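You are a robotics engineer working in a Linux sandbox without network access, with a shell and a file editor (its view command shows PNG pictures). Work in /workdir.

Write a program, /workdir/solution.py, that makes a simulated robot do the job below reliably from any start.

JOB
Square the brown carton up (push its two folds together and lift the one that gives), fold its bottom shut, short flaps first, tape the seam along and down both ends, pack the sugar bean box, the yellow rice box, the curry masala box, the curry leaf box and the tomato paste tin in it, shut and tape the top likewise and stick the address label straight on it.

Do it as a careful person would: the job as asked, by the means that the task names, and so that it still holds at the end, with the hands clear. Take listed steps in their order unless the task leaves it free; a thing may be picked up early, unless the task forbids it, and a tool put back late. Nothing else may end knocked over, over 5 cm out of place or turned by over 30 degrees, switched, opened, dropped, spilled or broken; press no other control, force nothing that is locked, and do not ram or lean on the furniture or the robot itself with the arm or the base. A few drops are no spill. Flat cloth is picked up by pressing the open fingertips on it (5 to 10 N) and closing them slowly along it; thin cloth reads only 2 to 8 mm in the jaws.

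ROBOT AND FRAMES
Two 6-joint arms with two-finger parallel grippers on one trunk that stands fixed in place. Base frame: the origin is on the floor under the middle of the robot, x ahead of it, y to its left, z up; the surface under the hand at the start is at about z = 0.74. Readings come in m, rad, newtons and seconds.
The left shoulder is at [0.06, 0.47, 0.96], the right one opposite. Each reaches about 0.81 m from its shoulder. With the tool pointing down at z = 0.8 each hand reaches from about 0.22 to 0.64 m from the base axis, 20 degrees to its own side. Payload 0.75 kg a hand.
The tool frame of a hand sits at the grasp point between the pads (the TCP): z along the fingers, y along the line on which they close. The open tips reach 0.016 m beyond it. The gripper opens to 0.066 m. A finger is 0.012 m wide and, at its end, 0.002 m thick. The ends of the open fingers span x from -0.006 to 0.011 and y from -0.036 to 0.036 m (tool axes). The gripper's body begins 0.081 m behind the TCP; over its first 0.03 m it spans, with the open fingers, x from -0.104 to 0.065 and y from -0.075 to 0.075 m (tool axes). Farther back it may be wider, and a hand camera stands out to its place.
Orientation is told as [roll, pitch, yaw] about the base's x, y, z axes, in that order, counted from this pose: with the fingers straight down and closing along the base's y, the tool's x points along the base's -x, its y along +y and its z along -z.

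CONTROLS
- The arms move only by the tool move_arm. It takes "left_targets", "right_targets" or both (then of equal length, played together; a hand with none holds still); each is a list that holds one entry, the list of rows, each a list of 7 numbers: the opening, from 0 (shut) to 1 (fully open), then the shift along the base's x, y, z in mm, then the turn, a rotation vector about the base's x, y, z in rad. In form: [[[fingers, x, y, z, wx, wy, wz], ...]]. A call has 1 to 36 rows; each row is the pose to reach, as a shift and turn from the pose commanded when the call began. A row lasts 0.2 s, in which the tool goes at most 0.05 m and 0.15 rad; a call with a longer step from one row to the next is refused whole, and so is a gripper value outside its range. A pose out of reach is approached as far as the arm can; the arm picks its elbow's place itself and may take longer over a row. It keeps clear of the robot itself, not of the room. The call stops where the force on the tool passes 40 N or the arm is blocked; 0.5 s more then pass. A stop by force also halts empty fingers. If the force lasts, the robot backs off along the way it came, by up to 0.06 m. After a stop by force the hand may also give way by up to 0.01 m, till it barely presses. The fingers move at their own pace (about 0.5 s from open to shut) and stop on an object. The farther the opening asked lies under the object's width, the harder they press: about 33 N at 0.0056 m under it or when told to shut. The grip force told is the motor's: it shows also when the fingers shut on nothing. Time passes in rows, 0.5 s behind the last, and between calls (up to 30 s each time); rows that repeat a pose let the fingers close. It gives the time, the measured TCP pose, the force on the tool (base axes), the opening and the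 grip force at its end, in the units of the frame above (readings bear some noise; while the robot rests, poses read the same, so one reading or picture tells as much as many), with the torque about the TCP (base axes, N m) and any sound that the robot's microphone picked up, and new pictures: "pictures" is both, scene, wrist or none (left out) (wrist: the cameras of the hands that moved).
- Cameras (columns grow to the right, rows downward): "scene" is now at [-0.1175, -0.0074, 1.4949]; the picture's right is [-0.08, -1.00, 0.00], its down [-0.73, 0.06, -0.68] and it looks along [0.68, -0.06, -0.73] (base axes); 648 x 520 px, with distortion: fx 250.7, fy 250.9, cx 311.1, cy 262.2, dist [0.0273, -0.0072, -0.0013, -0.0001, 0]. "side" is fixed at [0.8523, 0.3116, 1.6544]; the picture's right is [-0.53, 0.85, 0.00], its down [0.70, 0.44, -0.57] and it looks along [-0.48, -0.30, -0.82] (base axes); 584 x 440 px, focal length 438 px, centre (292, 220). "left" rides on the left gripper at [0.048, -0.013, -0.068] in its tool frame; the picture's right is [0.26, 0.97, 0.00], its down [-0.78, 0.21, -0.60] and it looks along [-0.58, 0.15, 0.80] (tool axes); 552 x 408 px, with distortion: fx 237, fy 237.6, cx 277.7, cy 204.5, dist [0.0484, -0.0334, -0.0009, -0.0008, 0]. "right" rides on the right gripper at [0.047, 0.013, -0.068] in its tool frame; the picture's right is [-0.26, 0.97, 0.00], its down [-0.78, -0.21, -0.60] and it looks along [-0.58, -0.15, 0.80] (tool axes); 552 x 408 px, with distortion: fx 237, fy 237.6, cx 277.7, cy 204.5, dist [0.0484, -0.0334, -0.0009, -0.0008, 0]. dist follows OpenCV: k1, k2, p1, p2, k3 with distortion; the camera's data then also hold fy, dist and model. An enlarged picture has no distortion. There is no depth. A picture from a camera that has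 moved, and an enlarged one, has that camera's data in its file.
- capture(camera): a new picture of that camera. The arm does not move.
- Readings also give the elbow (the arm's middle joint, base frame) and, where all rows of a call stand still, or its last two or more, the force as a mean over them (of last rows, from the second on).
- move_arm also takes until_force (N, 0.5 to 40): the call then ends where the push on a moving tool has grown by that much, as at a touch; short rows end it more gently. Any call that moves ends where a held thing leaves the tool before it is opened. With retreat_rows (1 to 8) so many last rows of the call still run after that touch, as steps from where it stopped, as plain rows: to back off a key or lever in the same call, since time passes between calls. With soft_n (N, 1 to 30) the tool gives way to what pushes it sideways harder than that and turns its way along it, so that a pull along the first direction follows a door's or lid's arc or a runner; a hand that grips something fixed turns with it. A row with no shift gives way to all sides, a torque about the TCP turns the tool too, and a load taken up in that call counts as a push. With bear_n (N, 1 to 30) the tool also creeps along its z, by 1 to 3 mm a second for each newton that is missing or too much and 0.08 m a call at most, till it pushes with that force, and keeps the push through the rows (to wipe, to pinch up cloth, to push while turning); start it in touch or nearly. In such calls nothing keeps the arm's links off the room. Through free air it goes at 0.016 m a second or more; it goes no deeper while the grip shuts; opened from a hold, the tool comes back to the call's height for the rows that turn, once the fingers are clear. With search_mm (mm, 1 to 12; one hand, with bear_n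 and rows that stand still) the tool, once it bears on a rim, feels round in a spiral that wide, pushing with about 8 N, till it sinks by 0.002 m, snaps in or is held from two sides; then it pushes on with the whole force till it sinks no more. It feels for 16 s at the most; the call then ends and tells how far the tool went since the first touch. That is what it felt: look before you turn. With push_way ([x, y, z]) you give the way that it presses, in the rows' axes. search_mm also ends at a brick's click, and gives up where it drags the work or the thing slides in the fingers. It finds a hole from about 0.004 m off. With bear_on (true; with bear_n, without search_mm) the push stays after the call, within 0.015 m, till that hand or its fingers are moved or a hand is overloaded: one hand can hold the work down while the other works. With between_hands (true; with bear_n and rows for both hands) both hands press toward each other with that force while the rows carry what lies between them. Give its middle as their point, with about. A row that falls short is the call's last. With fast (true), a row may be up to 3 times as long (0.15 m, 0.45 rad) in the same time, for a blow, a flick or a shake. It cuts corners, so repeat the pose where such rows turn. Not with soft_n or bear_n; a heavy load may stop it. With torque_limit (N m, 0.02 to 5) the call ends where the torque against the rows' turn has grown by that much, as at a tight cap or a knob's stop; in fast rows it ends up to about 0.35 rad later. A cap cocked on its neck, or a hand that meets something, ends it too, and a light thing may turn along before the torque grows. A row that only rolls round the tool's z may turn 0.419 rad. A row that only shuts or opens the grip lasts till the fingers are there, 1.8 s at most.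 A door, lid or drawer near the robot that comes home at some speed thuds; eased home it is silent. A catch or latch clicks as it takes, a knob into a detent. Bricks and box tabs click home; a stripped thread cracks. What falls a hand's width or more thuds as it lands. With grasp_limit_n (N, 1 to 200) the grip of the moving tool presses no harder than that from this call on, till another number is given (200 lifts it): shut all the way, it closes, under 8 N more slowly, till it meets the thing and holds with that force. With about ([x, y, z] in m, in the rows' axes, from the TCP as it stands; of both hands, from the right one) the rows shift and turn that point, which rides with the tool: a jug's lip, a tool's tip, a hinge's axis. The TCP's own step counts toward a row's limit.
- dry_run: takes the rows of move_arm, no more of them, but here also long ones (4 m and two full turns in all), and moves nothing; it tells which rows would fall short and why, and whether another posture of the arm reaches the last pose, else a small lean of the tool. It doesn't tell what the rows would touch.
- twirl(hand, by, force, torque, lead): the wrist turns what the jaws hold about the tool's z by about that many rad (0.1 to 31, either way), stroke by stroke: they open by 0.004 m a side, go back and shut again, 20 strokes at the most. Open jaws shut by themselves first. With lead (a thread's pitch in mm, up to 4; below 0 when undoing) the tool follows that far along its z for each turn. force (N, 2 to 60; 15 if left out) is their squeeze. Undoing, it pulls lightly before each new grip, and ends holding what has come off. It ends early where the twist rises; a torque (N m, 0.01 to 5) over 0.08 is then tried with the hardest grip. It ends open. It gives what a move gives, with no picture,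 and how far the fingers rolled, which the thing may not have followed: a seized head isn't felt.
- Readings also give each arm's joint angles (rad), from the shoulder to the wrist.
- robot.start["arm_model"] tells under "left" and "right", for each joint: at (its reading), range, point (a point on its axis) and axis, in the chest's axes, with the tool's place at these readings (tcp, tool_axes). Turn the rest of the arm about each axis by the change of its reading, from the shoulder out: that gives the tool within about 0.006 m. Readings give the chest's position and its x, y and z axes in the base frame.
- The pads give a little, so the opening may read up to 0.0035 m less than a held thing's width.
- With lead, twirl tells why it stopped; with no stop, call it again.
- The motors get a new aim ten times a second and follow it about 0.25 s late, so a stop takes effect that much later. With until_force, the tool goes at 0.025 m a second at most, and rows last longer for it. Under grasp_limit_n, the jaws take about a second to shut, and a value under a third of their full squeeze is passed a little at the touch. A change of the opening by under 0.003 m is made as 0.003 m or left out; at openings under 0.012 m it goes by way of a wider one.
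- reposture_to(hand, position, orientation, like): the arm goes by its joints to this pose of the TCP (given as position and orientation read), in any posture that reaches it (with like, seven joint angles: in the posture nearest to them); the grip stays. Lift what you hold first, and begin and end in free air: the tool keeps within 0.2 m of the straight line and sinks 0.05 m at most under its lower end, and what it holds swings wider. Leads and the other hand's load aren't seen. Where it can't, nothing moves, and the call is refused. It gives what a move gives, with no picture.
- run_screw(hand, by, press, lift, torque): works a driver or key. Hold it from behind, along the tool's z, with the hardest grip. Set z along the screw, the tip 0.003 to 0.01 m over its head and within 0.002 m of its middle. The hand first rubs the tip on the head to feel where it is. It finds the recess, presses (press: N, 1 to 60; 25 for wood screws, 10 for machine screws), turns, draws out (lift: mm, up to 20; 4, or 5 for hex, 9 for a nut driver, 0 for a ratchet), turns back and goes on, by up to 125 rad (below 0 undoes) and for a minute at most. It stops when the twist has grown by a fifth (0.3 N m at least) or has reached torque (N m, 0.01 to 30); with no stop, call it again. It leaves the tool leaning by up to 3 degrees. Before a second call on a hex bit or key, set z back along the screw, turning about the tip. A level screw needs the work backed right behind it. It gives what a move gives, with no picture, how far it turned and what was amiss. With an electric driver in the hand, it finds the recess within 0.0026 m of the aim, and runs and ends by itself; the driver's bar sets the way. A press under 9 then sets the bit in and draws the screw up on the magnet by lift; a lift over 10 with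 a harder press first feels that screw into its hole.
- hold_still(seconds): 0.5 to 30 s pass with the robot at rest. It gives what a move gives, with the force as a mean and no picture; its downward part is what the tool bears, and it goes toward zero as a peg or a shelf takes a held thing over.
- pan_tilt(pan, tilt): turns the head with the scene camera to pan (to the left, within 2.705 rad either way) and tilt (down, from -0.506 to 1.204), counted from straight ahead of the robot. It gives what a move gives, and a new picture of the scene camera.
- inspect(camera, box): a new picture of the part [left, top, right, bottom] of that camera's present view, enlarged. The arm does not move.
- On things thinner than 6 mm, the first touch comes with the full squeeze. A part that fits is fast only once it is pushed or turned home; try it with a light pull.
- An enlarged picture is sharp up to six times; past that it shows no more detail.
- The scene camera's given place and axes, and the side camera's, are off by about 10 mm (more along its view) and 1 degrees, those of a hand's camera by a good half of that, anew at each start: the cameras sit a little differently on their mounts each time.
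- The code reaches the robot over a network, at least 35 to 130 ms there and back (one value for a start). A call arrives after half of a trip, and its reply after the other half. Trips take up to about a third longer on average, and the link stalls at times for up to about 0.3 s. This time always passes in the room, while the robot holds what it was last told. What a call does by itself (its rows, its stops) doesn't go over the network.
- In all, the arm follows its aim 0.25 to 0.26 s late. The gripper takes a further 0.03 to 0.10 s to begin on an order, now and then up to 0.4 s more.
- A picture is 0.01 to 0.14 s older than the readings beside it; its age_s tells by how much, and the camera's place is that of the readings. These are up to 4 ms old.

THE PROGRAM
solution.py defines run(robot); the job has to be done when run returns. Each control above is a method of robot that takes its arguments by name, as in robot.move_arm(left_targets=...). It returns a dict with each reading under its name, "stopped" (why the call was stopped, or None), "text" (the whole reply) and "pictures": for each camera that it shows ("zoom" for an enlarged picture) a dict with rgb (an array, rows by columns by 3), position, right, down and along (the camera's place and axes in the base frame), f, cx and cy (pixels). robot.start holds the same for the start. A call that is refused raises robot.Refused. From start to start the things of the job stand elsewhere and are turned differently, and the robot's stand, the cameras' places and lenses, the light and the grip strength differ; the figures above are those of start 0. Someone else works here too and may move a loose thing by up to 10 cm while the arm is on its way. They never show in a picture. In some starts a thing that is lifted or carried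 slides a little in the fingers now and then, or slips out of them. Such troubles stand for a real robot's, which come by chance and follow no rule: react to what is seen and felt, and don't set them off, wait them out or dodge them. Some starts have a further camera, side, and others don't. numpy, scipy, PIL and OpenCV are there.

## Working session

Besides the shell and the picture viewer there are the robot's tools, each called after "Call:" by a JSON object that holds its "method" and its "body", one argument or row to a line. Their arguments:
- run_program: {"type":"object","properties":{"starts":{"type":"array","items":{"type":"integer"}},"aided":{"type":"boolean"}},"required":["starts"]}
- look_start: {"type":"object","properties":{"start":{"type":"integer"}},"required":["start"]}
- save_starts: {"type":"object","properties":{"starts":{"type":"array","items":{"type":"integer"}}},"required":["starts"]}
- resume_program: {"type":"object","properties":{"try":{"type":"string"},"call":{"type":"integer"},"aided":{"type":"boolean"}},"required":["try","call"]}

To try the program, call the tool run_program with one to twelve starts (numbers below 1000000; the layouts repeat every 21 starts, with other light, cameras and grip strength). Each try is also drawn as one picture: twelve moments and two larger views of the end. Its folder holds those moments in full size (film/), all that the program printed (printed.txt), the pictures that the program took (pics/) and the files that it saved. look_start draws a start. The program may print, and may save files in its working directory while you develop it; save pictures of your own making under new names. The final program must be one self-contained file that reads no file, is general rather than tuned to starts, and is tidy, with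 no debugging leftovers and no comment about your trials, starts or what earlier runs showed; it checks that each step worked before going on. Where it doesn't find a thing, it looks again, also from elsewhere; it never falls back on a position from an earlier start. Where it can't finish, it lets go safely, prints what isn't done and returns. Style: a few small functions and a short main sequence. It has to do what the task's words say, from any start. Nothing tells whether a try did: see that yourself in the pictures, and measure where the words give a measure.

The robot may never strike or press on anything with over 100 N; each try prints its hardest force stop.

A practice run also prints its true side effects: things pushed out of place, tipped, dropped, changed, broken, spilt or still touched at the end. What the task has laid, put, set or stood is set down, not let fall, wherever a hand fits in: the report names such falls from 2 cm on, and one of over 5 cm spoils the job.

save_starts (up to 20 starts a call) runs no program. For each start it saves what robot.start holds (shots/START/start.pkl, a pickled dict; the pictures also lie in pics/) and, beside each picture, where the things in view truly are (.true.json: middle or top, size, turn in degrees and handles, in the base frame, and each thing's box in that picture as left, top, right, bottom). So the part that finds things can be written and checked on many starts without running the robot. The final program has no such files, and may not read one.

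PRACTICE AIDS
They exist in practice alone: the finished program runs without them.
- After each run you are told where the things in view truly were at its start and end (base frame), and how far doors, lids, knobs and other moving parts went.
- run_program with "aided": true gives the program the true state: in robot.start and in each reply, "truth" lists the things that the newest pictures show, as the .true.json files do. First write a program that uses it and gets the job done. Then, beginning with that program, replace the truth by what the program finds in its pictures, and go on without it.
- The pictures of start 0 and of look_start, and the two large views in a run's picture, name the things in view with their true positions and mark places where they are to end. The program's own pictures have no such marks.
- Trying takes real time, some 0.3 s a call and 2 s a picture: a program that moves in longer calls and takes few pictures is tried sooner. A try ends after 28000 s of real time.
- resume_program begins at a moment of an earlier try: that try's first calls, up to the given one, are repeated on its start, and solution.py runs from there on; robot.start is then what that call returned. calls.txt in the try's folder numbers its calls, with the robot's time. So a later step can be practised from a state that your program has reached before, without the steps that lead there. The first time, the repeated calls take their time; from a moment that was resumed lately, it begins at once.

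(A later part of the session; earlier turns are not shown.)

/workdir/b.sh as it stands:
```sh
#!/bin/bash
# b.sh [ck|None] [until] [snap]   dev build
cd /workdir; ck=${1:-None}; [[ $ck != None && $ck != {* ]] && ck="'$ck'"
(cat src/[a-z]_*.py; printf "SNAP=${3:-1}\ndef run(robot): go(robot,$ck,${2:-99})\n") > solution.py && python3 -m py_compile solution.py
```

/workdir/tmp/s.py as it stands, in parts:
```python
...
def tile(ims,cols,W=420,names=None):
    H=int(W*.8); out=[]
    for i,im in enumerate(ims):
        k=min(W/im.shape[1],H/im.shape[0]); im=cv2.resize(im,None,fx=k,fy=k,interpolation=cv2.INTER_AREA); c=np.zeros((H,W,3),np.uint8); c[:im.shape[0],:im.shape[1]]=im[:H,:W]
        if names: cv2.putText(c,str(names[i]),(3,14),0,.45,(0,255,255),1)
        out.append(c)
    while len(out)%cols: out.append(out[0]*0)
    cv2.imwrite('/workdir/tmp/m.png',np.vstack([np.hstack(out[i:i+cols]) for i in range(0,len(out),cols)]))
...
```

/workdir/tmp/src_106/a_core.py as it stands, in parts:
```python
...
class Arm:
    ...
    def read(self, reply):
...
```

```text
truly, at the start (base frame, m): brown carton middle [0.365, -0.007, 0.742], turned -83.0 degrees; sugar bean box middle [0.324, 0.228, 0.761], turned 110.0 degrees; brown carton inside top [0.32, -0.012, 0.828], turned -83.0 degrees; yellow rice box middle [0.522, 0.298, 0.761], turned 51.0 degrees; curry masala box middle [0.564, 0.018, 0.755], turned 120.0 degrees; curry leaf box middle [0.356, 0.368, 0.754], turned -154.0 degrees; tomato paste tin middle [0.353, -0.373, 0.759], turned -107.0 degrees; address label middle [0.688, 0.274, 0.815], turned -118.0 degrees; brown carton left wall middle [0.361, 0.028, 0.749], turned to 2.0 degrees (shut 90.0, open 0.0); brown carton front bottom flap middle [0.271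, -0.018, 0.742], turned to 0.0 degrees (shut 90.0, open 0.0); brown carton left bottom flap middle [0.271, 0.018, 0.749], turned to 0.0 degrees (shut 90.0, open 0.0); brown carton back wall middle [0.384, -0.176, 0.752], turned to 178.0 degrees (shut 90.0, open 0.0); brown carton back bottom flap middle [0.291, -0.187, 0.752], turned to 0.0 degrees (shut 90.0, open 0.0); brown carton front top flap middle [0.458, 0.004, 0.742], turned to 0.0 degrees (shut 90.0, open 0.0); brown carton left top flap middle [0.45, 0.038, 0.749], turned to 0.0 degrees (shut 90.0, open 0.0); brown carton right wall middle [0.388, -0.211, 0.745], turned to 2.0 degrees (shut 90.0, open 0.0)
truly, at the end (base frame, m): brown carton middle [0.355, -0.109, 0.792], turned 159.0 degrees; sugar bean box middle [0.318, -0.003, 0.768], turned 70.0 degrees; brown carton inside top [0.386, -0.027, 0.748], turned 159.0 degrees; yellow rice box middle [0.387, -0.033, 0.764], turned 69.0 degrees; curry masala box middle [0.313, -0.002, 0.804], turned 71.0 degrees; curry leaf box middle [0.388, 0.001, 0.799], turned 69.0 degrees; tomato paste tin middle [0.36, -0.07, 0.804], turned -38.0 degrees; address label middle [0.392, 0.012, 0.845], turned -110.0 degrees; red tape gun middle [0.451, -0.403, 0.769], turned 31.0 degrees; brown carton front top flap middle [0.37, -0.068, 0.843], turned to 89.9 degrees (shut 90.0, open 0.0); brown carton left top flap middle [0.456, -0.056, 0.839], turned to 90.0 degrees (shut 90.0, open 0.0)
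truly, parts that move: brown carton left wall turns from 90 (shut) to 0 (open) degrees: 2 at the start, 2 to 93.3 on the way, 87.8 at the end; brown carton front bottom flap turns from 90 (shut) to 0 (open) degrees: 0 at the start, -1.3 to 90.1 on the way, 90 at the end; brown carton left bottom flap turns from 90 (shut) to 0 (open) degrees: 0 at the start, -1.4 to 152.6 on the way, 89.7 at the end; brown carton back wall turns from 90 (shut) to 0 (open) degrees: 178 at the start, 45 to 178 on the way, 92.2 at the end; brown carton back bottom flap turns from 90 (shut) to 0 (open) degrees: 0 at the start, -1.5 to 90.3 on the way, 90 at the end; brown carton front top flap turns from 90 (shut) to 0 (open) degrees: 0 at the start, -63.3 to 90.3 on the way, 89.9 at the end; brown carton left top flap turns from 90 (shut) to 0 (open) degrees: 0 at the start, 0 to 148.2 on the way, 90 at the end; brown carton right wall turns from 90 (shut) to 0 (open) degrees: 2 at the start, 2 to 135 on the way, 87.8 at the end
The carton is packed, taped and labelled.

start 127: the program ran to its end; ended at 958 s after 537 calls; force stops 0; side effects: none; picture: runs/112_start127/film.png
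truly, at the start (base frame, m): brown carton middle [0.426, 0.125, 0.742], turned -90.0 degrees; sugar bean box middle [0.341, 0.315, 0.761], turned 0.0 degrees; brown carton inside top [0.381, 0.125, 0.828], turned -90.0 degrees; yellow rice box middle [0.427, 0.456, 0.761], turned -118.0 degrees; curry masala box middle [0.52, 0.301, 0.755], turned -105.0 degrees; curry leaf box middle [0.601, 0.196, 0.754], turned -74.0 degrees; tomato paste tin middle [0.321, -0.235, 0.759], turned -90.0 degrees; address label middle [0.641, 0.35, 0.815], turned -90.0 degrees; brown carton back bottom flap middle [0.332, -0.045, 0.752], turned to 0.0 degrees (shut 90.0, open 0.0); brown carton left bottom flap middle [0.336, 0.16, 0.749], turned to 0.0 degrees (shut 90.0, open 0.0); brown carton left wall middle [0.426, 0.16, 0.749], turned to 2.0 degrees (shut 90.0, open 0.0); brown carton right bottom flap middle [0.336, -0.08, 0.745], turned to -0.0 degrees (shut 90.0, open 0.0); brown carton back wall middle [0.426, -0.045, 0.752], turned to 178.0 degrees (shut 90.0, open 0.0); brown carton front bottom flap middle [0.332, 0.125, 0.742], turned to 0.0 degrees (shut 90.0, open 0.0); brown carton right wall middle [0.426, -0.08, 0.745], turned to 2.0 degrees (shut 90.0, open 0.0); brown carton left top flap middle [0.516, 0.16, 0.749], turned to 0.0 degrees (shut 90.0, open 0.0)
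truly, at the end (base frame, m): brown carton middle [0.355, -0.116, 0.792], turned 158.0 degrees; sugar bean box middle [0.317, -0.006, 0.768], turned 71.0 degrees; brown carton inside top [0.389, -0.036, 0.748], turned 158.0 degrees; yellow rice box middle [0.385, -0.038, 0.764], turned -112.0 degrees; curry masala box middle [0.314, -0.011, 0.804], turned 70.0 degrees; curry leaf box middle [0.387, -0.005, 0.799], turned 68.0 degrees; tomato paste tin middle [0.36, -0.079, 0.804], turned 159.0 degrees; address label middle [0.397, 0.006, 0.845], turned -112.0 degrees; red tape gun middle [0.474, -0.281, 0.769], turned 9.0 degrees; brown carton front top flap middle [0.372, -0.076, 0.843], turned to 90.1 degrees (shut 90.0, open 0.0); brown carton left top flap middle [0.458, -0.066, 0.838], turned to 91.7 degrees (shut 90.0, open 0.0); label feeder middle [0.667, 0.35, 0.777], turned -90.0 degrees
truly, parts that move: brown carton back bottom flap turns from 90 (shut) to 0 (open) degrees: 0 at the start, -1.5 to 90.4 on the way, 90 at the end; brown carton left bottom flap turns from 90 (shut) to 0 (open) degrees: 0 at the start, -1.2 to 146.2 on the way, 89.7 at the end; brown carton left wall turns from 90 (shut) to 0 (open) degrees: 2 at the start, 2 to 94.8 on the way, 87.8 at the end; brown carton right bottom flap turns from 90 (shut) to 0 (open) degrees: -0 at the start, -1.4 to 155 on the way, 89.7 at the end; brown carton back wall turns from 90 (shut) to 0 (open) degrees: 178 at the start, 45 to 178 on the way, 92.2 at the end; brown carton front bottom flap turns from 90 (shut) to 0 (open) degrees: 0 at the start, -1.5 to 90.3 on the way, 90 at the end; brown carton right wall turns from 90 (shut) to 0 (open) degrees: 2 at the start, 2 to 135 on the way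, 87.8 at the end; brown carton left top flap turns from 90 (shut) to 0 (open) degrees: 0 at the start, 0 to 151.9 on the way, 91.7 at the end
The carton is packed, taped and labelled.

start 128: the program ran to its end; ended at 631 s after 385 calls; force stops 0; side effects: none; picture: runs/112_start128/film.png
truly, at the start (base frame, m): brown carton middle [0.361, -0.011, 0.742], turned -81.0 degrees; sugar bean box middle [0.286, 0.218, 0.761], turned 17.0 degrees; brown carton inside top [0.317, -0.018, 0.828], turned -81.0 degrees; yellow rice box middle [0.464, 0.317, 0.761], turned -90.0 degrees; curry masala box middle [0.504, 0.194, 0.755], turned -90.0 degrees; curry leaf box middle [0.293, 0.375, 0.754], turned 109.0 degrees; tomato paste tin middle [0.293, -0.354, 0.759], turned -59.0 degrees; address label middle [0.635, 0.08, 0.815], turned -104.0 degrees; brown carton back wall middle [0.389, -0.179, 0.752], turned to 178.0 degrees (shut 90.0, open 0.0); brown carton back bottom flap middle [0.296, -0.194, 0.752], turned to 0.0 degrees (shut 90.0, open 0.0); brown carton front bottom flap middle [0.268, -0.027, 0.742], turned to 0.0 degrees (shut 90.0, open 0.0); brown carton left wall middle [0.355, 0.024, 0.749], turned to 2.0 degrees (shut 90.0, open 0.0); brown carton left bottom flap middle [0.266, 0.009, 0.749], turned to 0.0 degrees (shut 90.0, open 0.0); brown carton back top flap middle [0.481, -0.163, 0.752], turned to 0.0 degrees (shut 90.0, open 0.0); brown carton front top flap middle [0.453, 0.004, 0.742], turned to 0.0 degrees (shut 90.0, open 0.0); brown carton left top flap middle [0.444, 0.038, 0.749], turned to 0.0 degrees (shut 90.0, open 0.0)
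truly, at the end (base frame, m): brown carton middle [0.365, -0.115, 0.792], turned 160.0 degrees; sugar bean box middle [0.33, 0.143, 0.761], turned 17.0 degrees; brown carton inside top [0.395, -0.034, 0.748], turned 160.0 degrees; yellow rice box middle [0.464, 0.317, 0.761], turned -90.0 degrees; curry masala box middle [0.504, 0.194, 0.755], turned -90.0 degrees; curry leaf box middle [0.293, 0.375, 0.754], turned 109.0 degrees; tomato paste tin middle [0.293, -0.354, 0.759], turned -59.0 degrees; address label middle [0.635, 0.08, 0.815], turned -104.0 degrees; red tape gun middle [0.39, -0.473, 0.769], turned -8.0 degrees; brown carton front top flap middle [0.356, -0.137, 0.879], turned to -34.1 degrees (shut 90.0, open 0.0); brown carton back top flap middle [0.428, 0.074, 0.878], turned to -35.7 degrees (shut 90.0, open 0.0); leaflet middle [0.676, -0.334, 0.873], turned -86.0 degrees; brown carton left top flap middle [0.506, -0.075, 0.882], turned to -0.0 degrees (shut 90.0, open 0.0); brown carton right top flap middle [0.278, 0.01, 0.882], turned to 0.0 degrees (shut 90.0, open 0.0)
truly, parts that move: brown carton back wall turns from 90 (shut) to 0 (open) degrees: 178 at the start, 45 to 178 on the way, 92.2 at the end; brown carton back bottom flap turns from 90 (shut) to 0 (open) degrees: 0 at the start, -1.4 to 90.4 on the way, 90.3 at the end; brown carton front bottom flap turns from 90 (shut) to 0 (open) degrees: 0 at the start, -1.5 to 90.3 on the way, 90.2 at the end; brown carton left wall turns from 90 (shut) to 0 (open) degrees: 2 at the start, 2 to 135 on the way, 87.8 at the end; brown carton left bottom flap turns from 90 (shut) to 0 (open) degrees: 0 at the start, -1.8 to 143.8 on the way, 90 at the end; brown carton back top flap turns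 from 90 (shut) to 0 (open) degrees: 0 at the start, -63.4 to 1.5 on the way, -35.7 at the end; brown carton front top flap turns from 90 (shut) to 0 (open) degrees: 0 at the start, -63.1 to 3 on the way, -34.1 at the end; brown carton left top flap turns from 90 (shut) to 0 (open) degrees: 0 at the start, 0 to 0 on the way, -0 at the end
Stopped: the sugar bean box was not gripped. Not done: packing the goods, shutting the top, taping the top, sticking the label on, putting the tape gun back

start 129: the program ran to its end; ended at 961 s after 549 calls; force stops 0; side effects: none; picture: runs/112_start129/film.png
truly, at the start (base frame, m): brown carton middle [0.309, 0.06, 0.742], turned -85.0 degrees; sugar bean box middle [0.284, 0.253, 0.761], turned 0.0 degrees; brown carton inside top [0.264, 0.055, 0.828], turned -85.0 degrees; yellow rice box middle [0.277, 0.369, 0.761], turned 44.0 degrees; curry masala box middle [0.401, 0.408, 0.755], turned 135.0 degrees; curry leaf box middle [0.446, 0.259, 0.754], turned 104.0 degrees; tomato paste tin middle [0.264, -0.303, 0.759], turned -68.0 degrees; address label middle [0.615, 0.319, 0.815], turned -59.0 degrees; brown carton left wall middle [0.305, 0.095, 0.749], turned to 2.0 degrees (shut 90.0, open 0.0); brown carton front bottom flap middle [0.215, 0.051, 0.742], turned to 0.0 degrees (shut 90.0, open 0.0); brown carton left bottom flap middle [0.216, 0.086, 0.749], turned to 0.0 degrees (shut 90.0, open 0.0); brown carton back wall middle [0.324, -0.11, 0.752], turned to 178.0 degrees (shut 90.0, open 0.0); brown carton front top flap middle [0.402, 0.068, 0.742], turned to 0.0 degrees (shut 90.0, open 0.0); brown carton left top flap middle [0.395, 0.103, 0.749], turned to 0.0 degrees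 (shut 90.0, open 0.0); brown carton back bottom flap middle [0.231, -0.118, 0.752], turned to 0.0 degrees (shut 90.0, open 0.0); brown carton back top flap middle [0.418, -0.101, 0.752], turned to 0.0 degrees (shut 90.0, open 0.0)
truly, at the end (base frame, m): brown carton middle [0.357, -0.11, 0.792], turned 159.0 degrees; sugar bean box middle [0.321, -0.004, 0.768], turned 70.0 degrees; brown carton inside top [0.388, -0.029, 0.748], turned 159.0 degrees; yellow rice box middle [0.392, -0.032, 0.764], turned 70.0 degrees; curry masala box middle [0.316, -0.004, 0.804], turned 69.0 degrees; curry leaf box middle [0.39, 0.0, 0.799], turned -110.0 degrees; tomato paste tin middle [0.365, -0.072, 0.804], turned 4.0 degrees; address label middle [0.395, 0.013, 0.845], turned -111.0 degrees; red tape gun middle [0.496, -0.325, 0.769], turned 13.0 degrees; brown carton front top flap middle [0.372, -0.07, 0.843], turned to 90.0 degrees (shut 90.0, open 0.0); label feeder middle [0.637, 0.333, 0.777], turned -59.0 degrees; brown carton left top flap middle [0.458, -0.058, 0.839], turned to 90.0 degrees (shut 90.0, open 0.0)
truly, parts that move: brown carton left wall turns from 90 (shut) to 0 (open) degrees: 2 at the start, 2 to 95.2 on the way, 87.9 at the end; brown carton front bottom flap turns from 90 (shut) to 0 (open) degrees: 0 at the start, -1.1 to 90.2 on the way, 90 at the end; brown carton left bottom flap turns from 90 (shut) to 0 (open) degrees: 0 at the start, -1.2 to 148.3 on the way, 89.7 at the end; brown carton back wall turns from 90 (shut) to 0 (open) degrees: 178 at the start, 45 to 178 on the way, 92.1 at the end; brown carton front top flap turns from 90 (shut) to 0 (open) degrees: 0 at the start, -63.4 to 90.3 on the way, 90 at the end; brown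 carton left top flap turns from 90 (shut) to 0 (open) degrees: 0 at the start, 0 to 146.2 on the way, 90 at the end; brown carton back bottom flap turns from 90 (shut) to 0 (open) degrees: 0 at the start, -1.5 to 90.3 on the way, 90 at the end; brown carton back top flap turns from 90 (shut) to 0 (open) degrees: 0 at the start, -62.6 to 90.3 on the way, 90.3 at the end
The carton is packed, taped and labelled.

start 131: the program ran to its end; ended at 1166 s after 648 calls; force stops 1, the hardest at 44 N; side effects: none; picture: runs/112_start131/film.png
truly, at the start (base frame, m): brown carton middle [0.451, 0.085, 0.742], turned -81.0 degrees; sugar bean box middle [0.434, 0.272, 0.761], turned -175.0 degrees; brown carton inside top [0.407, 0.078, 0.828], turned -81.0 degrees; yellow rice box middle [0.271, 0.239, 0.761], turned -56.0 degrees; curry masala box middle [0.317, 0.415, 0.755], turned 169.0 degrees; curry leaf box middle [0.436, 0.432, 0.754], turned 42.0 degrees; tomato paste tin middle [0.244, -0.338, 0.759], turned -107.0 degrees; address label middle [0.675, 0.171, 0.815], turned -126.0 degrees; brown carton front bottom flap middle [0.358, 0.071, 0.742], turned to 0.0 degrees (shut 90.0, open 0.0); brown carton back bottom flap middle [0.384, -0.097, 0.752], turned to 0.0 degrees (shut 90.0, open 0.0); brown carton left bottom flap middle [0.357, 0.106, 0.749], turned to 0.0 degrees (shut 90.0, open 0.0); brown carton back wall middle [0.477, -0.083, 0.752], turned to 178.0 degrees (shut 90.0, open 0.0); brown carton left wall middle [0.446, 0.12, 0.749], turned to 2.0 degrees (shut 90.0, open 0.0); brown carton front top flap middle [0.544, 0.099, 0.742], turned to 0.0 degrees (shut 90.0, open 0.0); brown carton back top flap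 middle [0.569, -0.069, 0.752], turned to 0.0 degrees (shut 90.0, open 0.0); brown carton left top flap middle [0.535, 0.133, 0.749], turned to 0.0 degrees (shut 90.0, open 0.0)
truly, at the end (base frame, m): brown carton middle [0.364, -0.116, 0.792], turned 156.0 degrees; sugar bean box middle [0.328, -0.007, 0.768], turned -114.0 degrees; brown carton inside top [0.399, -0.037, 0.748], turned 156.0 degrees; yellow rice box middle [0.397, -0.04, 0.764], turned -114.0 degrees; curry masala box middle [0.327, -0.006, 0.804], turned 68.0 degrees; curry leaf box middle [0.4, -0.012, 0.799], turned -113.0 degrees; tomato paste tin middle [0.371, -0.076, 0.804], turned -38.0 degrees; address label middle [0.41, 0.006, 0.845], turned -114.0 degrees; brown carton front top flap middle [0.382, -0.077, 0.843], turned to 89.9 degrees (shut 90.0, open 0.0); brown carton left top flap middle [0.468, -0.069, 0.839], turned to 90.0 degrees (shut 90.0, open 0.0)
truly, parts that move: brown carton front bottom flap turns from 90 (shut) to 0 (open) degrees: 0 at the start, -1.4 to 90.3 on the way, 90 at the end; brown carton back bottom flap turns from 90 (shut) to 0 (open) degrees: 0 at the start, -1.4 to 90.4 on the way, 90 at the end; brown carton left bottom flap turns from 90 (shut) to 0 (open) degrees: 0 at the start, -0.3 to 151.2 on the way, 89.7 at the end; brown carton back wall turns from 90 (shut) to 0 (open) degrees: 178 at the start, 45 to 178 on the way, 92.2 at the end; brown carton left wall turns from 90 (shut) to 0 (open) degrees: 2 at the start, 2 to 135 on the way, 87.8 at the end; brown carton front top flap turns from 90 (shut) to 0 (open) degrees: 0 at the start, -64.5 to 90.3 on the way, 89.9 at the end; brown carton back top flap turns from 90 (shut) to 0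 (open) degrees: 0 at the start, -62.6 to 90.3 on the way, 90.3 at the end; brown carton left top flap turns from 90 (shut) to 0 (open) degrees: 0 at the start, 0 to 146.6 on the way, 90 at the end
Stopped: the tape gun was not found. Not done: putting the tape gun back

start 132: the program ran to its end; ended at 965 s after 541 calls; force stops 0; side effects: none; picture: runs/112_start132/film.png
truly, at the start (base frame, m): brown carton middle [0.37, -0.054, 0.742], turned -84.0 degrees; sugar bean box middle [0.46, 0.331, 0.761], turned -103.0 degrees; brown carton inside top [0.325, -0.058, 0.828], turned -84.0 degrees; yellow rice box middle [0.296, 0.207, 0.761], turned -29.0 degrees; curry masala box middle [0.44, 0.176, 0.755], turned 24.0 degrees; curry leaf box middle [0.283, 0.305, 0.754], turned -5.0 degrees; tomato paste tin middle [0.26, -0.394, 0.759], turned -61.0 degrees; address label middle [0.645, 0.067, 0.815], turned -51.0 degrees; brown carton front bottom flap middle [0.276, -0.063, 0.742], turned to 0.0 degrees (shut 90.0, open 0.0); brown carton left wall middle [0.366, -0.019, 0.749], turned to 2.0 degrees (shut 90.0, open 0.0); brown carton left bottom flap middle [0.277, -0.028, 0.749], turned to 0.0 degrees (shut 90.0, open 0.0); brown carton back wall middle [0.386, -0.223, 0.752], turned to 178.0 degrees (shut 90.0, open 0.0); brown carton back bottom flap middle [0.293, -0.232, 0.752], turned to 0.0 degrees (shut 90.0, open 0.0); brown carton front top flap middle [0.463, -0.045, 0.742], turned to 0.0 degrees (shut 90.0, open 0.0); brown carton left top flap middle [0.456, -0.01, 0.749], turned to 0.0 degrees (shut 90.0, open 0.0); brown carton right wall middle [0.389, -0.258, 0.745], turned to 2.0 degrees (shut 90.0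, open 0.0)
truly, at the end (base frame, m): brown carton middle [0.36, -0.111, 0.792], turned 159.0 degrees; sugar bean box middle [0.318, -0.003, 0.768], turned -110.0 degrees; brown carton inside top [0.392, -0.031, 0.748], turned 159.0 degrees; yellow rice box middle [0.389, -0.033, 0.764], turned -111.0 degrees; curry masala box middle [0.316, -0.005, 0.804], turned 68.0 degrees; curry leaf box middle [0.394, -0.003, 0.799], turned -111.0 degrees; tomato paste tin middle [0.364, -0.072, 0.804], turned 8.0 degrees; address label middle [0.4, 0.011, 0.846], turned -109.0 degrees; red tape gun middle [0.497, -0.446, 0.769], turned 35.0 degrees; brown carton front top flap middle [0.376, -0.071, 0.843], turned to 90.1 degrees (shut 90.0, open 0.0); brown carton left top flap middle [0.462, -0.059, 0.839], turned to 90.0 degrees (shut 90.0, open 0.0)
truly, parts that move: brown carton front bottom flap turns from 90 (shut) to 0 (open) degrees: 0 at the start, -1 to 90.1 on the way, 90 at the end; brown carton left wall turns from 90 (shut) to 0 (open) degrees: 2 at the start, 2 to 93.4 on the way, 87.9 at the end; brown carton left bottom flap turns from 90 (shut) to 0 (open) degrees: 0 at the start, -2 to 148.7 on the way, 89.7 at the end; brown carton back wall turns from 90 (shut) to 0 (open) degrees: 178 at the start, 45 to 178 on the way, 92.1 at the end; brown carton back bottom flap turns from 90 (shut) to 0 (open) degrees: 0 at the start, -1.5 to 90.3 on the way, 90 at the end; brown carton front top flap turns from 90 (shut) to 0 (open) degrees: 0 at the start, -63.9 to 90.3 on the way, 90.1 at the end; brown carton left top flap turns from 90 (shut) to 0 (open) degrees: 0 at the start, 0 to 146.9 on the way, 90 at the end; brown carton right wall turns from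 90 (shut) to 0 (open) degrees: 2 at the start, 2 to 135 on the way, 87.9 at the end
The carton is packed, taped and labelled.

start 133: the program ran to its end; ended at 1033 s after 567 calls; force stops 0; side effects: none; picture: runs/112_start133/film.png
truly, at the start (base frame, m): brown carton middle [0.361, 0.025, 0.742], turned -100.0 degrees; sugar bean box middle [0.283, 0.276, 0.761], turned 15.0 degrees; brown carton inside top [0.317, 0.033, 0.828], turned -100.0 degrees; yellow rice box middle [0.401, 0.445, 0.761], turned -36.0 degrees; curry masala box middle [0.582, 0.083, 0.755], turned 99.0 degrees; curry leaf box middle [0.467, 0.272, 0.754], turned -73.0 degrees; tomato paste tin middle [0.269, -0.307, 0.759], turned -114.0 degrees; address label middle [0.589, 0.342, 0.815], turned -94.0 degrees; brown carton left wall middle [0.368, 0.06, 0.749], turned to 2.0 degrees (shut 90.0, open 0.0); brown carton left bottom flap middle [0.279, 0.076, 0.749], turned to 0.0 degrees (shut 90.0, open 0.0); brown carton front bottom flap middle [0.269, 0.042, 0.742], turned to 0.0 degrees (shut 90.0, open 0.0); brown carton left top flap middle [0.456, 0.044, 0.749], turned to 0.0 degrees (shut 90.0, open 0.0); brown carton front top flap middle [0.454, 0.009, 0.742], turned to 0.0 degrees (shut 90.0, open 0.0); brown carton back wall middle [0.331, -0.142, 0.752], turned to 178.0 degrees (shut 90.0, open 0.0); brown carton back bottom flap middle [0.239, -0.125, 0.752], turned to 0.0 degrees (shut 90.0, open 0.0); brown carton back top flap middle [0.423, -0.159, 0.752], turned to 0.0 degrees (shut 90.0, open 0.0)
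truly, at the end (base frame, m): brown carton middle [0.358, -0.117, 0.792], turned 158.0 degrees; sugar bean box middle [0.313, -0.006, 0.768], turned 75.0 degrees; brown carton inside top [0.391, -0.037, 0.748], turned 158.0 degrees; yellow rice box middle [0.386, -0.038, 0.764], turned -112.0 degrees; curry masala box middle [0.318, -0.009, 0.804], turned 68.0 degrees; curry leaf box middle [0.395, -0.008, 0.799], turned -113.0 degrees; tomato paste tin middle [0.363, -0.077, 0.804], turned -47.0 degrees; address label middle [0.399, 0.006, 0.845], turned -111.0 degrees; red tape gun middle [0.498, -0.338, 0.769], turned 12.0 degrees; label feeder middle [0.615, 0.34, 0.777], turned -94.0 degrees; brown carton front top flap middle [0.374, -0.077, 0.843], turned to 90.0 degrees (shut 90.0, open 0.0); brown carton left top flap middle [0.461, -0.067, 0.837], turned to 93.5 degrees (shut 90.0, open 0.0)
truly, parts that move: brown carton left wall turns from 90 (shut) to 0 (open) degrees: 2 at the start, 2 to 95.7 on the way, 88.6 at the end; brown carton left bottom flap turns from 90 (shut) to 0 (open) degrees: 0 at the start, -2.5 to 141.7 on the way, 89.7 at the end; brown carton front bottom flap turns from 90 (shut) to 0 (open) degrees: 0 at the start, -1 to 90.4 on the way, 90 at the end; brown carton left top flap turns from 90 (shut) to 0 (open) degrees: 0 at the start, 0 to 154.6 on the way, 93.5 at the end; brown carton front top flap turns from 90 (shut) to 0 (open) degrees: 0 at the start, -63 to 90.4 on the way, 90 at the end; brown carton back wall turns from 90 (shut) to 0 (open) degrees: 178 at the start, 45 to 178 on the way, 91.4 at the end; brown carton back bottom flap turns from 90 (shut) to 0 (open) degrees: 0 at the start, -1.5 to 90.6 on the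 way, 90 at the end; brown carton back top flap turns from 90 (shut) to 0 (open) degrees: 0 at the start, -61.1 to 90.3 on the way, 90.3 at the end
The carton is packed, taped and labelled.

start 134: the program ran to its end; ended at 955 s after 539 calls; force stops 0; side effects: none; picture: runs/112_start134/film.png
truly, at the start (base frame, m): brown carton middle [0.389, 0.07, 0.742], turned -80.0 degrees; sugar bean box middle [0.267, 0.268, 0.761], turned 173.0 degrees; brown carton inside top [0.345, 0.062, 0.828], turned -80.0 degrees; yellow rice box middle [0.32, 0.43, 0.761], turned 132.0 degrees; curry masala box middle [0.472, 0.276, 0.755], turned 118.0 degrees; curry leaf box middle [0.504, 0.394, 0.754], turned 63.0 degrees; tomato paste tin middle [0.271, -0.285, 0.759], turned -90.0 degrees; address label middle [0.591, 0.3, 0.815], turned -90.0 degrees; brown carton front bottom flap middle [0.296, 0.053, 0.742], turned to 0.0 degrees (shut 90.0, open 0.0); brown carton left bottom flap middle [0.294, 0.088, 0.749], turned to 0.0 degrees (shut 90.0, open 0.0); brown carton left wall middle [0.382, 0.104, 0.749], turned to 2.0 degrees (shut 90.0, open 0.0); brown carton back bottom flap middle [0.326, -0.114, 0.752], turned to 0.0 degrees (shut 90.0, open 0.0); brown carton back wall middle [0.419, -0.097, 0.752], turned to 178.0 degrees (shut 90.0, open 0.0); brown carton front top flap middle [0.481, 0.086, 0.742], turned to 0.0 degrees (shut 90.0, open 0.0); brown carton right bottom flap middle [0.336, -0.148, 0.745], turned to -0.0 degrees (shut 90.0, open 0.0); brown carton left top flap middle [0.471, 0.12, 0.749], turned to 0.0 degrees (shut 90.0, open 0.0)
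truly, at the end (base frame, m): brown carton middle [0.358, -0.116, 0.792], turned 158.0 degrees; sugar bean box middle [0.321, -0.006, 0.768], turned 70.0 degrees; brown carton inside top [0.391, -0.036, 0.748], turned 158.0 degrees; yellow rice box middle [0.388, -0.036, 0.764], turned 68.0 degrees; curry masala box middle [0.316, -0.013, 0.804], turned 73.0 degrees; curry leaf box middle [0.393, -0.006, 0.799], turned -112.0 degrees; tomato paste tin middle [0.363, -0.08, 0.804], turned -25.0 degrees; address label middle [0.4, 0.005, 0.845], turned -112.0 degrees; red tape gun middle [0.423, -0.331, 0.769], turned 9.0 degrees; brown carton front top flap middle [0.374, -0.076, 0.843], turned to 90.1 degrees (shut 90.0, open 0.0); label feeder middle [0.617, 0.3, 0.777], turned -90.0 degrees; brown carton left top flap middle [0.46, -0.066, 0.838], turned to 92.0 degrees (shut 90.0, open 0.0)
truly, parts that move: brown carton front bottom flap turns from 90 (shut) to 0 (open) degrees: 0 at the start, -1.4 to 90.3 on the way, 90 at the end; brown carton left bottom flap turns from 90 (shut) to 0 (open) degrees: 0 at the start, -2.3 to 151.7 on the way, 89.7 at the end; brown carton left wall turns from 90 (shut) to 0 (open) degrees: 2 at the start, 2 to 135 on the way, 87.8 at the end; brown carton back bottom flap turns from 90 (shut) to 0 (open) degrees: 0 at the start, -1.5 to 90.4 on the way, 90 at the end; brown carton back wall turns from 90 (shut) to 0 (open) degrees: 178 at the start, 45 to 178 on the way, 92.2 at the end; brown carton front top flap turns from 90 (shut) to 0 (open) degrees: 0 at the start, -62.9 to 90.3 on the way, 90.1 at the end; brown carton right bottom flap turns from 90 (shut) to 0 (open) degrees: -0 at the start, -1.3 to 157.2 on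 the way, 89.7 at the end; brown carton left top flap turns from 90 (shut) to 0 (open) degrees: 0 at the start, 0 to 152.4 on the way, 92 at the end
The carton is packed, taped and labelled.

start 135: the program ran to its end; ended at 1109 s after 619 calls; force stops 0; side effects: none; picture: runs/112_start135/film.png
truly, at the start (base frame, m): brown carton middle [0.499, 0.018, 0.742], turned -96.0 degrees; sugar bean box middle [0.403, 0.212, 0.761], turned 164.0 degrees; brown carton inside top [0.455, 0.022, 0.828], turned -96.0 degrees; yellow rice box middle [0.307, 0.378, 0.761], turned 59.0 degrees; curry masala box middle [0.443, 0.353, 0.755], turned -50.0 degrees; curry leaf box middle [0.577, 0.324, 0.754], turned 99.0 degrees; tomato paste tin middle [0.314, -0.283, 0.759], turned -123.0 degrees; address label middle [0.688, 0.211, 0.815], turned -108.0 degrees; brown carton back bottom flap middle [0.388, -0.141, 0.752], turned to 0.0 degrees (shut 90.0, open 0.0); brown carton back wall middle [0.481, -0.151, 0.752], turned to 178.0 degrees (shut 90.0, open 0.0); brown carton front bottom flap middle [0.406, 0.028, 0.742], turned to 0.0 degrees (shut 90.0, open 0.0); brown carton left bottom flap middle [0.414, 0.062, 0.749], turned to 0.0 degrees (shut 90.0, open 0.0); brown carton left wall middle [0.503, 0.052, 0.749], turned to 2.0 degrees (shut 90.0, open 0.0); brown carton back top flap middle [0.574, -0.162, 0.752], turned to 0.0 degrees (shut 90.0, open 0.0); red tape gun middle [0.425, -0.352, 0.769], turned 12.0 degrees; brown carton front top flap middle [0.593, 0.007, 0.742], turned to 0.0 degrees (shut 90.0, open 0.0)
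truly, at the end (base frame, m): brown carton middle [0.357, -0.112, 0.792], turned 158.0 degrees; sugar bean box middle [0.319, -0.006, 0.768], turned 74.0 degrees; yellow rice box middle [0.388, -0.034, 0.764], turned 68.0 degrees; curry masala box middle [0.317, -0.006, 0.804], turned -111.0 degrees; curry leaf box middle [0.39, -0.004, 0.799], turned -111.0 degrees; tomato paste tin middle [0.362, -0.073, 0.804], turned -54.0 degrees; address label middle [0.399, 0.01, 0.845], turned -112.0 degrees; red tape gun middle [0.431, -0.353, 0.769], turned 11.0 degrees; brown carton front top flap middle [0.374, -0.072, 0.843], turned to 90.1 degrees (shut 90.0, open 0.0); brown carton left top flap middle [0.46, -0.061, 0.839], turned to 90.3 degrees (shut 90.0, open 0.0)
truly, parts that move: brown carton back bottom flap turns from 90 (shut) to 0 (open) degrees: 0 at the start, -1.5 to 90.4 on the way, 90 at the end; brown carton back wall turns from 90 (shut) to 0 (open) degrees: 178 at the start, 45 to 178 on the way, 92.1 at the end; brown carton front bottom flap turns from 90 (shut) to 0 (open) degrees: 0 at the start, -0.8 to 90.3 on the way, 90 at the end; brown carton left bottom flap turns from 90 (shut) to 0 (open) degrees: 0 at the start, -0.5 to 143.1 on the way, 89.7 at the end; brown carton left wall turns from 90 (shut) to 0 (open) degrees: 2 at the start, 2 to 135 on the way, 87.9 at the end; brown carton back top flap turns from 90 (shut) to 0 (open) degrees: 0 at the start, -61.2 to 90.3 on the way, 90.3 at the end; brown carton front top flap turns from 90 (shut) to 0 (open) degrees: 0 at the start, -62.8 to 90.3 on the way, 90.1 at the end; brown carton right bottom flap turns from 90 (shut) to 0 (open) degrees: -0 at the start, -1.3 to 157.6 on the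 way, 89.7 at the end
The carton is packed, taped and labelled.
```

View /workdir/runs/112_start131/film.png

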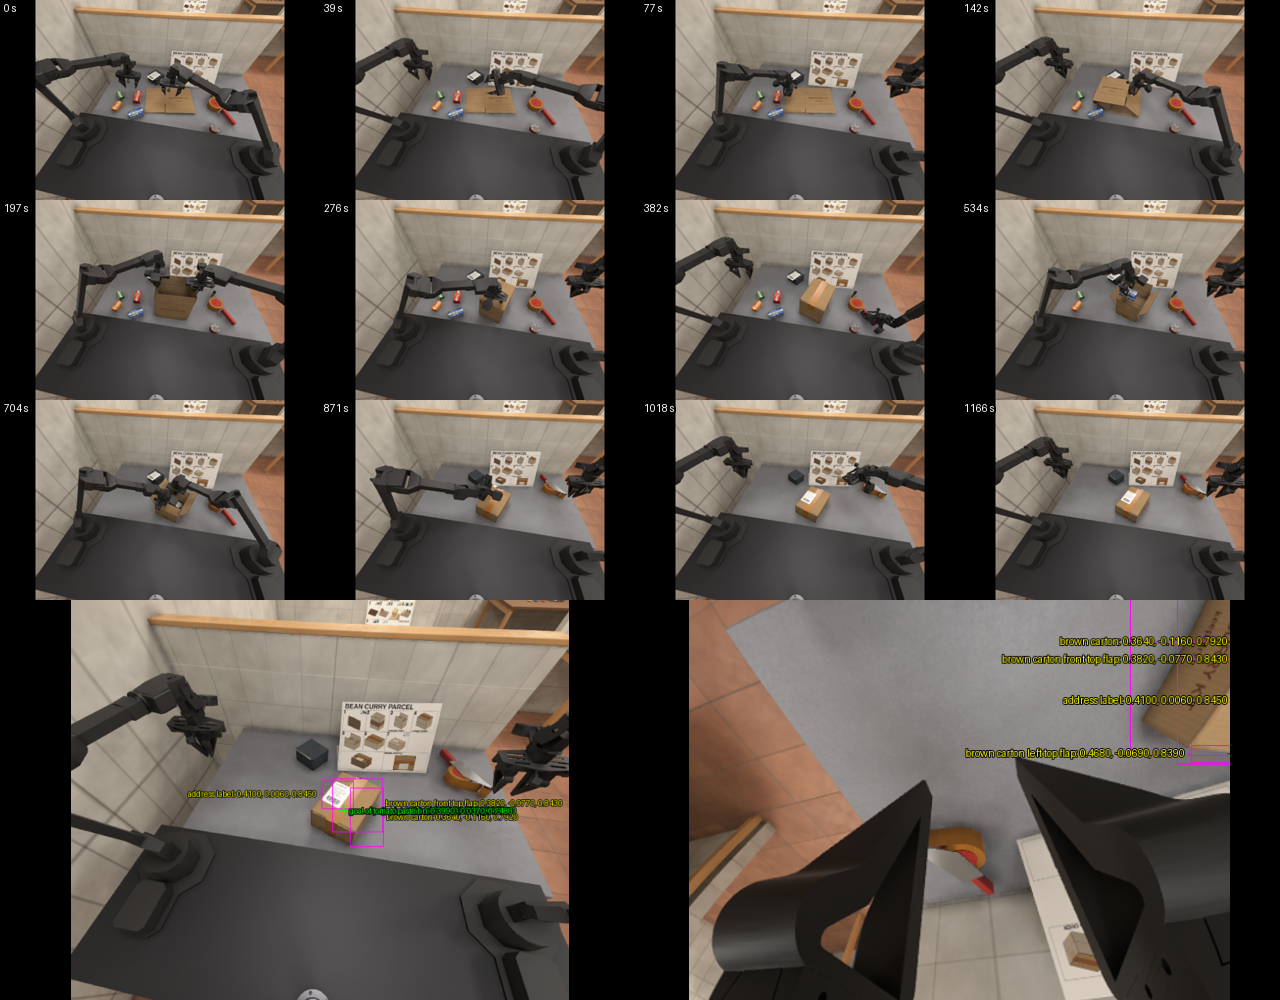

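```bash
cd /workdir && cp solution.py tmp/solution_112.py
ls runs/112_start131/pics | grep png | tail -45 | tr '\n' ' '; grep -n "stop\|thud" runs/112_start131/calls.txt | head; ls runs/112_start128/pics | grep png | tail -42 | tr '\n' ' '; tail -75 runs/112_start128/calls.txt | tr '\n' ';'
```

```text
606_zoom.png 608_right.png 611_right.png 614_right.png 617_right.png 621_left.png 624_left.png 627_left.png 630_left.png 632_zoom.png 634_right.png 636_zoom.png 637_zoom.png 638_zoom.png 639_zoom.png 640_zoom.png 641_zoom.png 642_zoom.png 643_zoom.png 646_right.png 649_right.png 652_right.png 655_right.png 658_left.png 661_left.png 665_left.png 668_left.png 670_zoom.png 672_right.png 674_zoom.png 675_zoom.png 676_zoom.png 677_zoom.png 678_zoom.png 679_zoom.png 680_zoom.png 681_zoom.png 683_right.png 686_right.png 689_right.png 692_right.png 696_left.png 699_left.png 702_left.png 705_left.png 102_zoom.png 109_zoom.png 134_zoom.png 135_zoom.png 156_zoom.png 157_zoom.png 178_zoom.png 179_zoom.png 193_zoom.png 194_zoom.png 195_zoom.png 209_zoom.png 215_zoom.png 216_zoom.png 229_zoom.png 234_zoom.png 243_zoom.png 247_zoom.png 298_zoom.png 299_zoom.png 301_right.png 303_zoom.png 315_zoom.png 316_zoom.png 333_zoom.png 334_zoom.png 357_zoom.png 358_zoom.png 360_zoom.png 364_left.png 370_zoom.png 371_zoom.png 376_left.png 385_zoom.png 386_zoom.png 390_left.png 402_zoom.png 403_zoom.png 407_left.png 417_zoom.png 418_zoom.png 422_left.png 311 504.4 s move_arm;312 506.9 s move_arm;313 509.1 s reposture_to;314 510.7 s reposture_to;315 510.8 s inspect;316 511.4 s inspect;317 511.7 s inspect;318 513.9 s move_arm;319 519.3 s move_arm;320 521.6 s move_arm;321 521.7 s capture;322 523.3 s move_arm;323 524.4 s move_arm;324 525.8 s move_arm;325 527.1 s move_arm;326 529.6 s reposture_to;327 529.6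 s inspect;328 529.9 s inspect;329 532.0 s move_arm;330 538.6 s move_arm;331 541.2 s move_arm;332 541.2 s capture;333 542.1 s move_arm;334 543.5 s move_arm;335 546.0 s move_arm;336 547.2 s move_arm;337 548.6 s move_arm;338 550.1 s move_arm;339 551.5 s move_arm;340 554.2 s reposture_to;341 554.5 s inspect;342 554.8 s inspect;343 557.2 s move_arm;344 563.6 s move_arm;345 566.1 s move_arm;346 566.2 s capture;347 567.0 s move_arm;348 568.0 s move_arm;349 568.7 s move_arm;350 570.1 s move_arm;351 572.6 s move_arm;352 573.8 s move_arm;353 575.2 s move_arm;354 576.5 s move_arm;355 577.9 s move_arm;356 580.5 s reposture_to;357 580.6 s inspect;358 580.9 s inspect;359 583.4 s move_arm;360 589.7 s move_arm;361 592.3 s move_arm;362 592.4 s capture;363 593.2 s move_arm;364 594.6 s move_arm;365 597.1 s move_arm;366 598.3 s move_arm;367 599.6 s move_arm;368 601.0 s move_arm;369 602.4 s move_arm;370 605.0 s reposture_to;371 605.1 s inspect;372 605.4 s inspect;373 607.9 s move_arm;374 614.2 s move_arm;375 616.8 s move_arm;376 616.9 s capture;377 617.7 s move_arm;378 618.6 s move_arm;379 620.0 s move_arm;380 622.6 s move_arm;381 623.7 s move_arm;382 625.1 s move_arm;383 626.5 s move_arm;384 627.9 s move_arm;385 630.5 s reposture_to;
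```

```bash
cd /workdir && awk '$2>730 && $2<880' runs/112_start131/calls.txt | sed 's/ s / /; s/move_arm/m/; s/reposture_to/R/; s/inspect/i/' | tr '\n' ';'; ls runs/112_start131/pics | grep png | awk -F_ '$1>450 && $1<600' | tr '\n' ' '; ls runs/112_start131; cat runs/112_start131/printed.txt
```

```text
432 735.2 hold_still;433 736.0 m;434 738.4 m;435 739.5 m;436 743.1 R;437 743.9 m;438 746.5 m;439 748.0 m;440 750.1 R;441 750.2 i;442 750.4 i;443 751.4 m;444 754.2 R;445 756.3 R;446 757.7 m;447 757.7 i;448 758.5 m;449 759.5 m;450 760.4 m;451 762.2 m;452 763.8 m;453 767.2 m;454 771.2 m;455 771.2 i;456 773.9 m;457 773.9 i;458 774.8 m;459 776.2 m;460 777.9 m;461 779.5 m;462 780.7 m;463 782.2 m;464 784.0 m;465 784.7 m;466 787.1 m;467 787.9 m;468 789.4 m;469 791.2 m;470 795.0 R;471 795.9 m;472 799.3 m;473 803.0 m;474 804.6 m;475 806.4 m;476 807.7 m;477 809.3 m;478 811.6 m;479 813.6 m;480 815.0 m;481 816.3 m;482 817.1 m;483 818.4 m;484 819.8 m;485 820.5 m;486 821.9 m;487 823.2 m;488 824.6 m;489 826.0 m;490 828.3 m;491 831.1 m;492 831.8 m;493 833.6 m;494 835.6 R;495 838.6 m;496 841.8 m;497 843.2 m;498 845.5 R;499 845.5 i;500 846.1 i;501 851.3 m;502 851.3 capture;503 853.7 R;504 853.8 i;505 854.1 i;506 855.6 m;507 858.7 R;508 859.5 m;509 861.4 m;510 862.8 m;511 864.5 m;512 867.5 m;513 871.5 m;514 872.2 m;515 873.6 m;516 874.5 m;517 875.5 m;518 876.4 m;519 879.8 m;456_zoom.png 491_zoom.png 492_zoom.png 497_zoom.png 505_zoom.png 507_zoom.png 551_zoom.png 552_zoom.png 554_right.png 556_zoom.png 557_zoom.png 574_right.png 593_zoom.png 594_zoom.png 595_zoom.png 597_right.png 599_zoom.png calls.txt
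film
film.png
pics
printed.txt
solution.py
Stopped: the tape gun was not found. Not done: putting the tape gun back
```

```bash
cd /workdir && python3 - <<'EOF'
exec(open('/workdir/tmp/s.py').read())
d='/workdir/runs/112_start131/pics/'
n=['497_zoom','505_zoom','507_zoom','551_zoom','554_right','599_zoom']
tile([cv2.imread(d+k+'.png') for k in n],3,420,n)
EOF
./b.sh None 99 0
```

```text
(no output)
```

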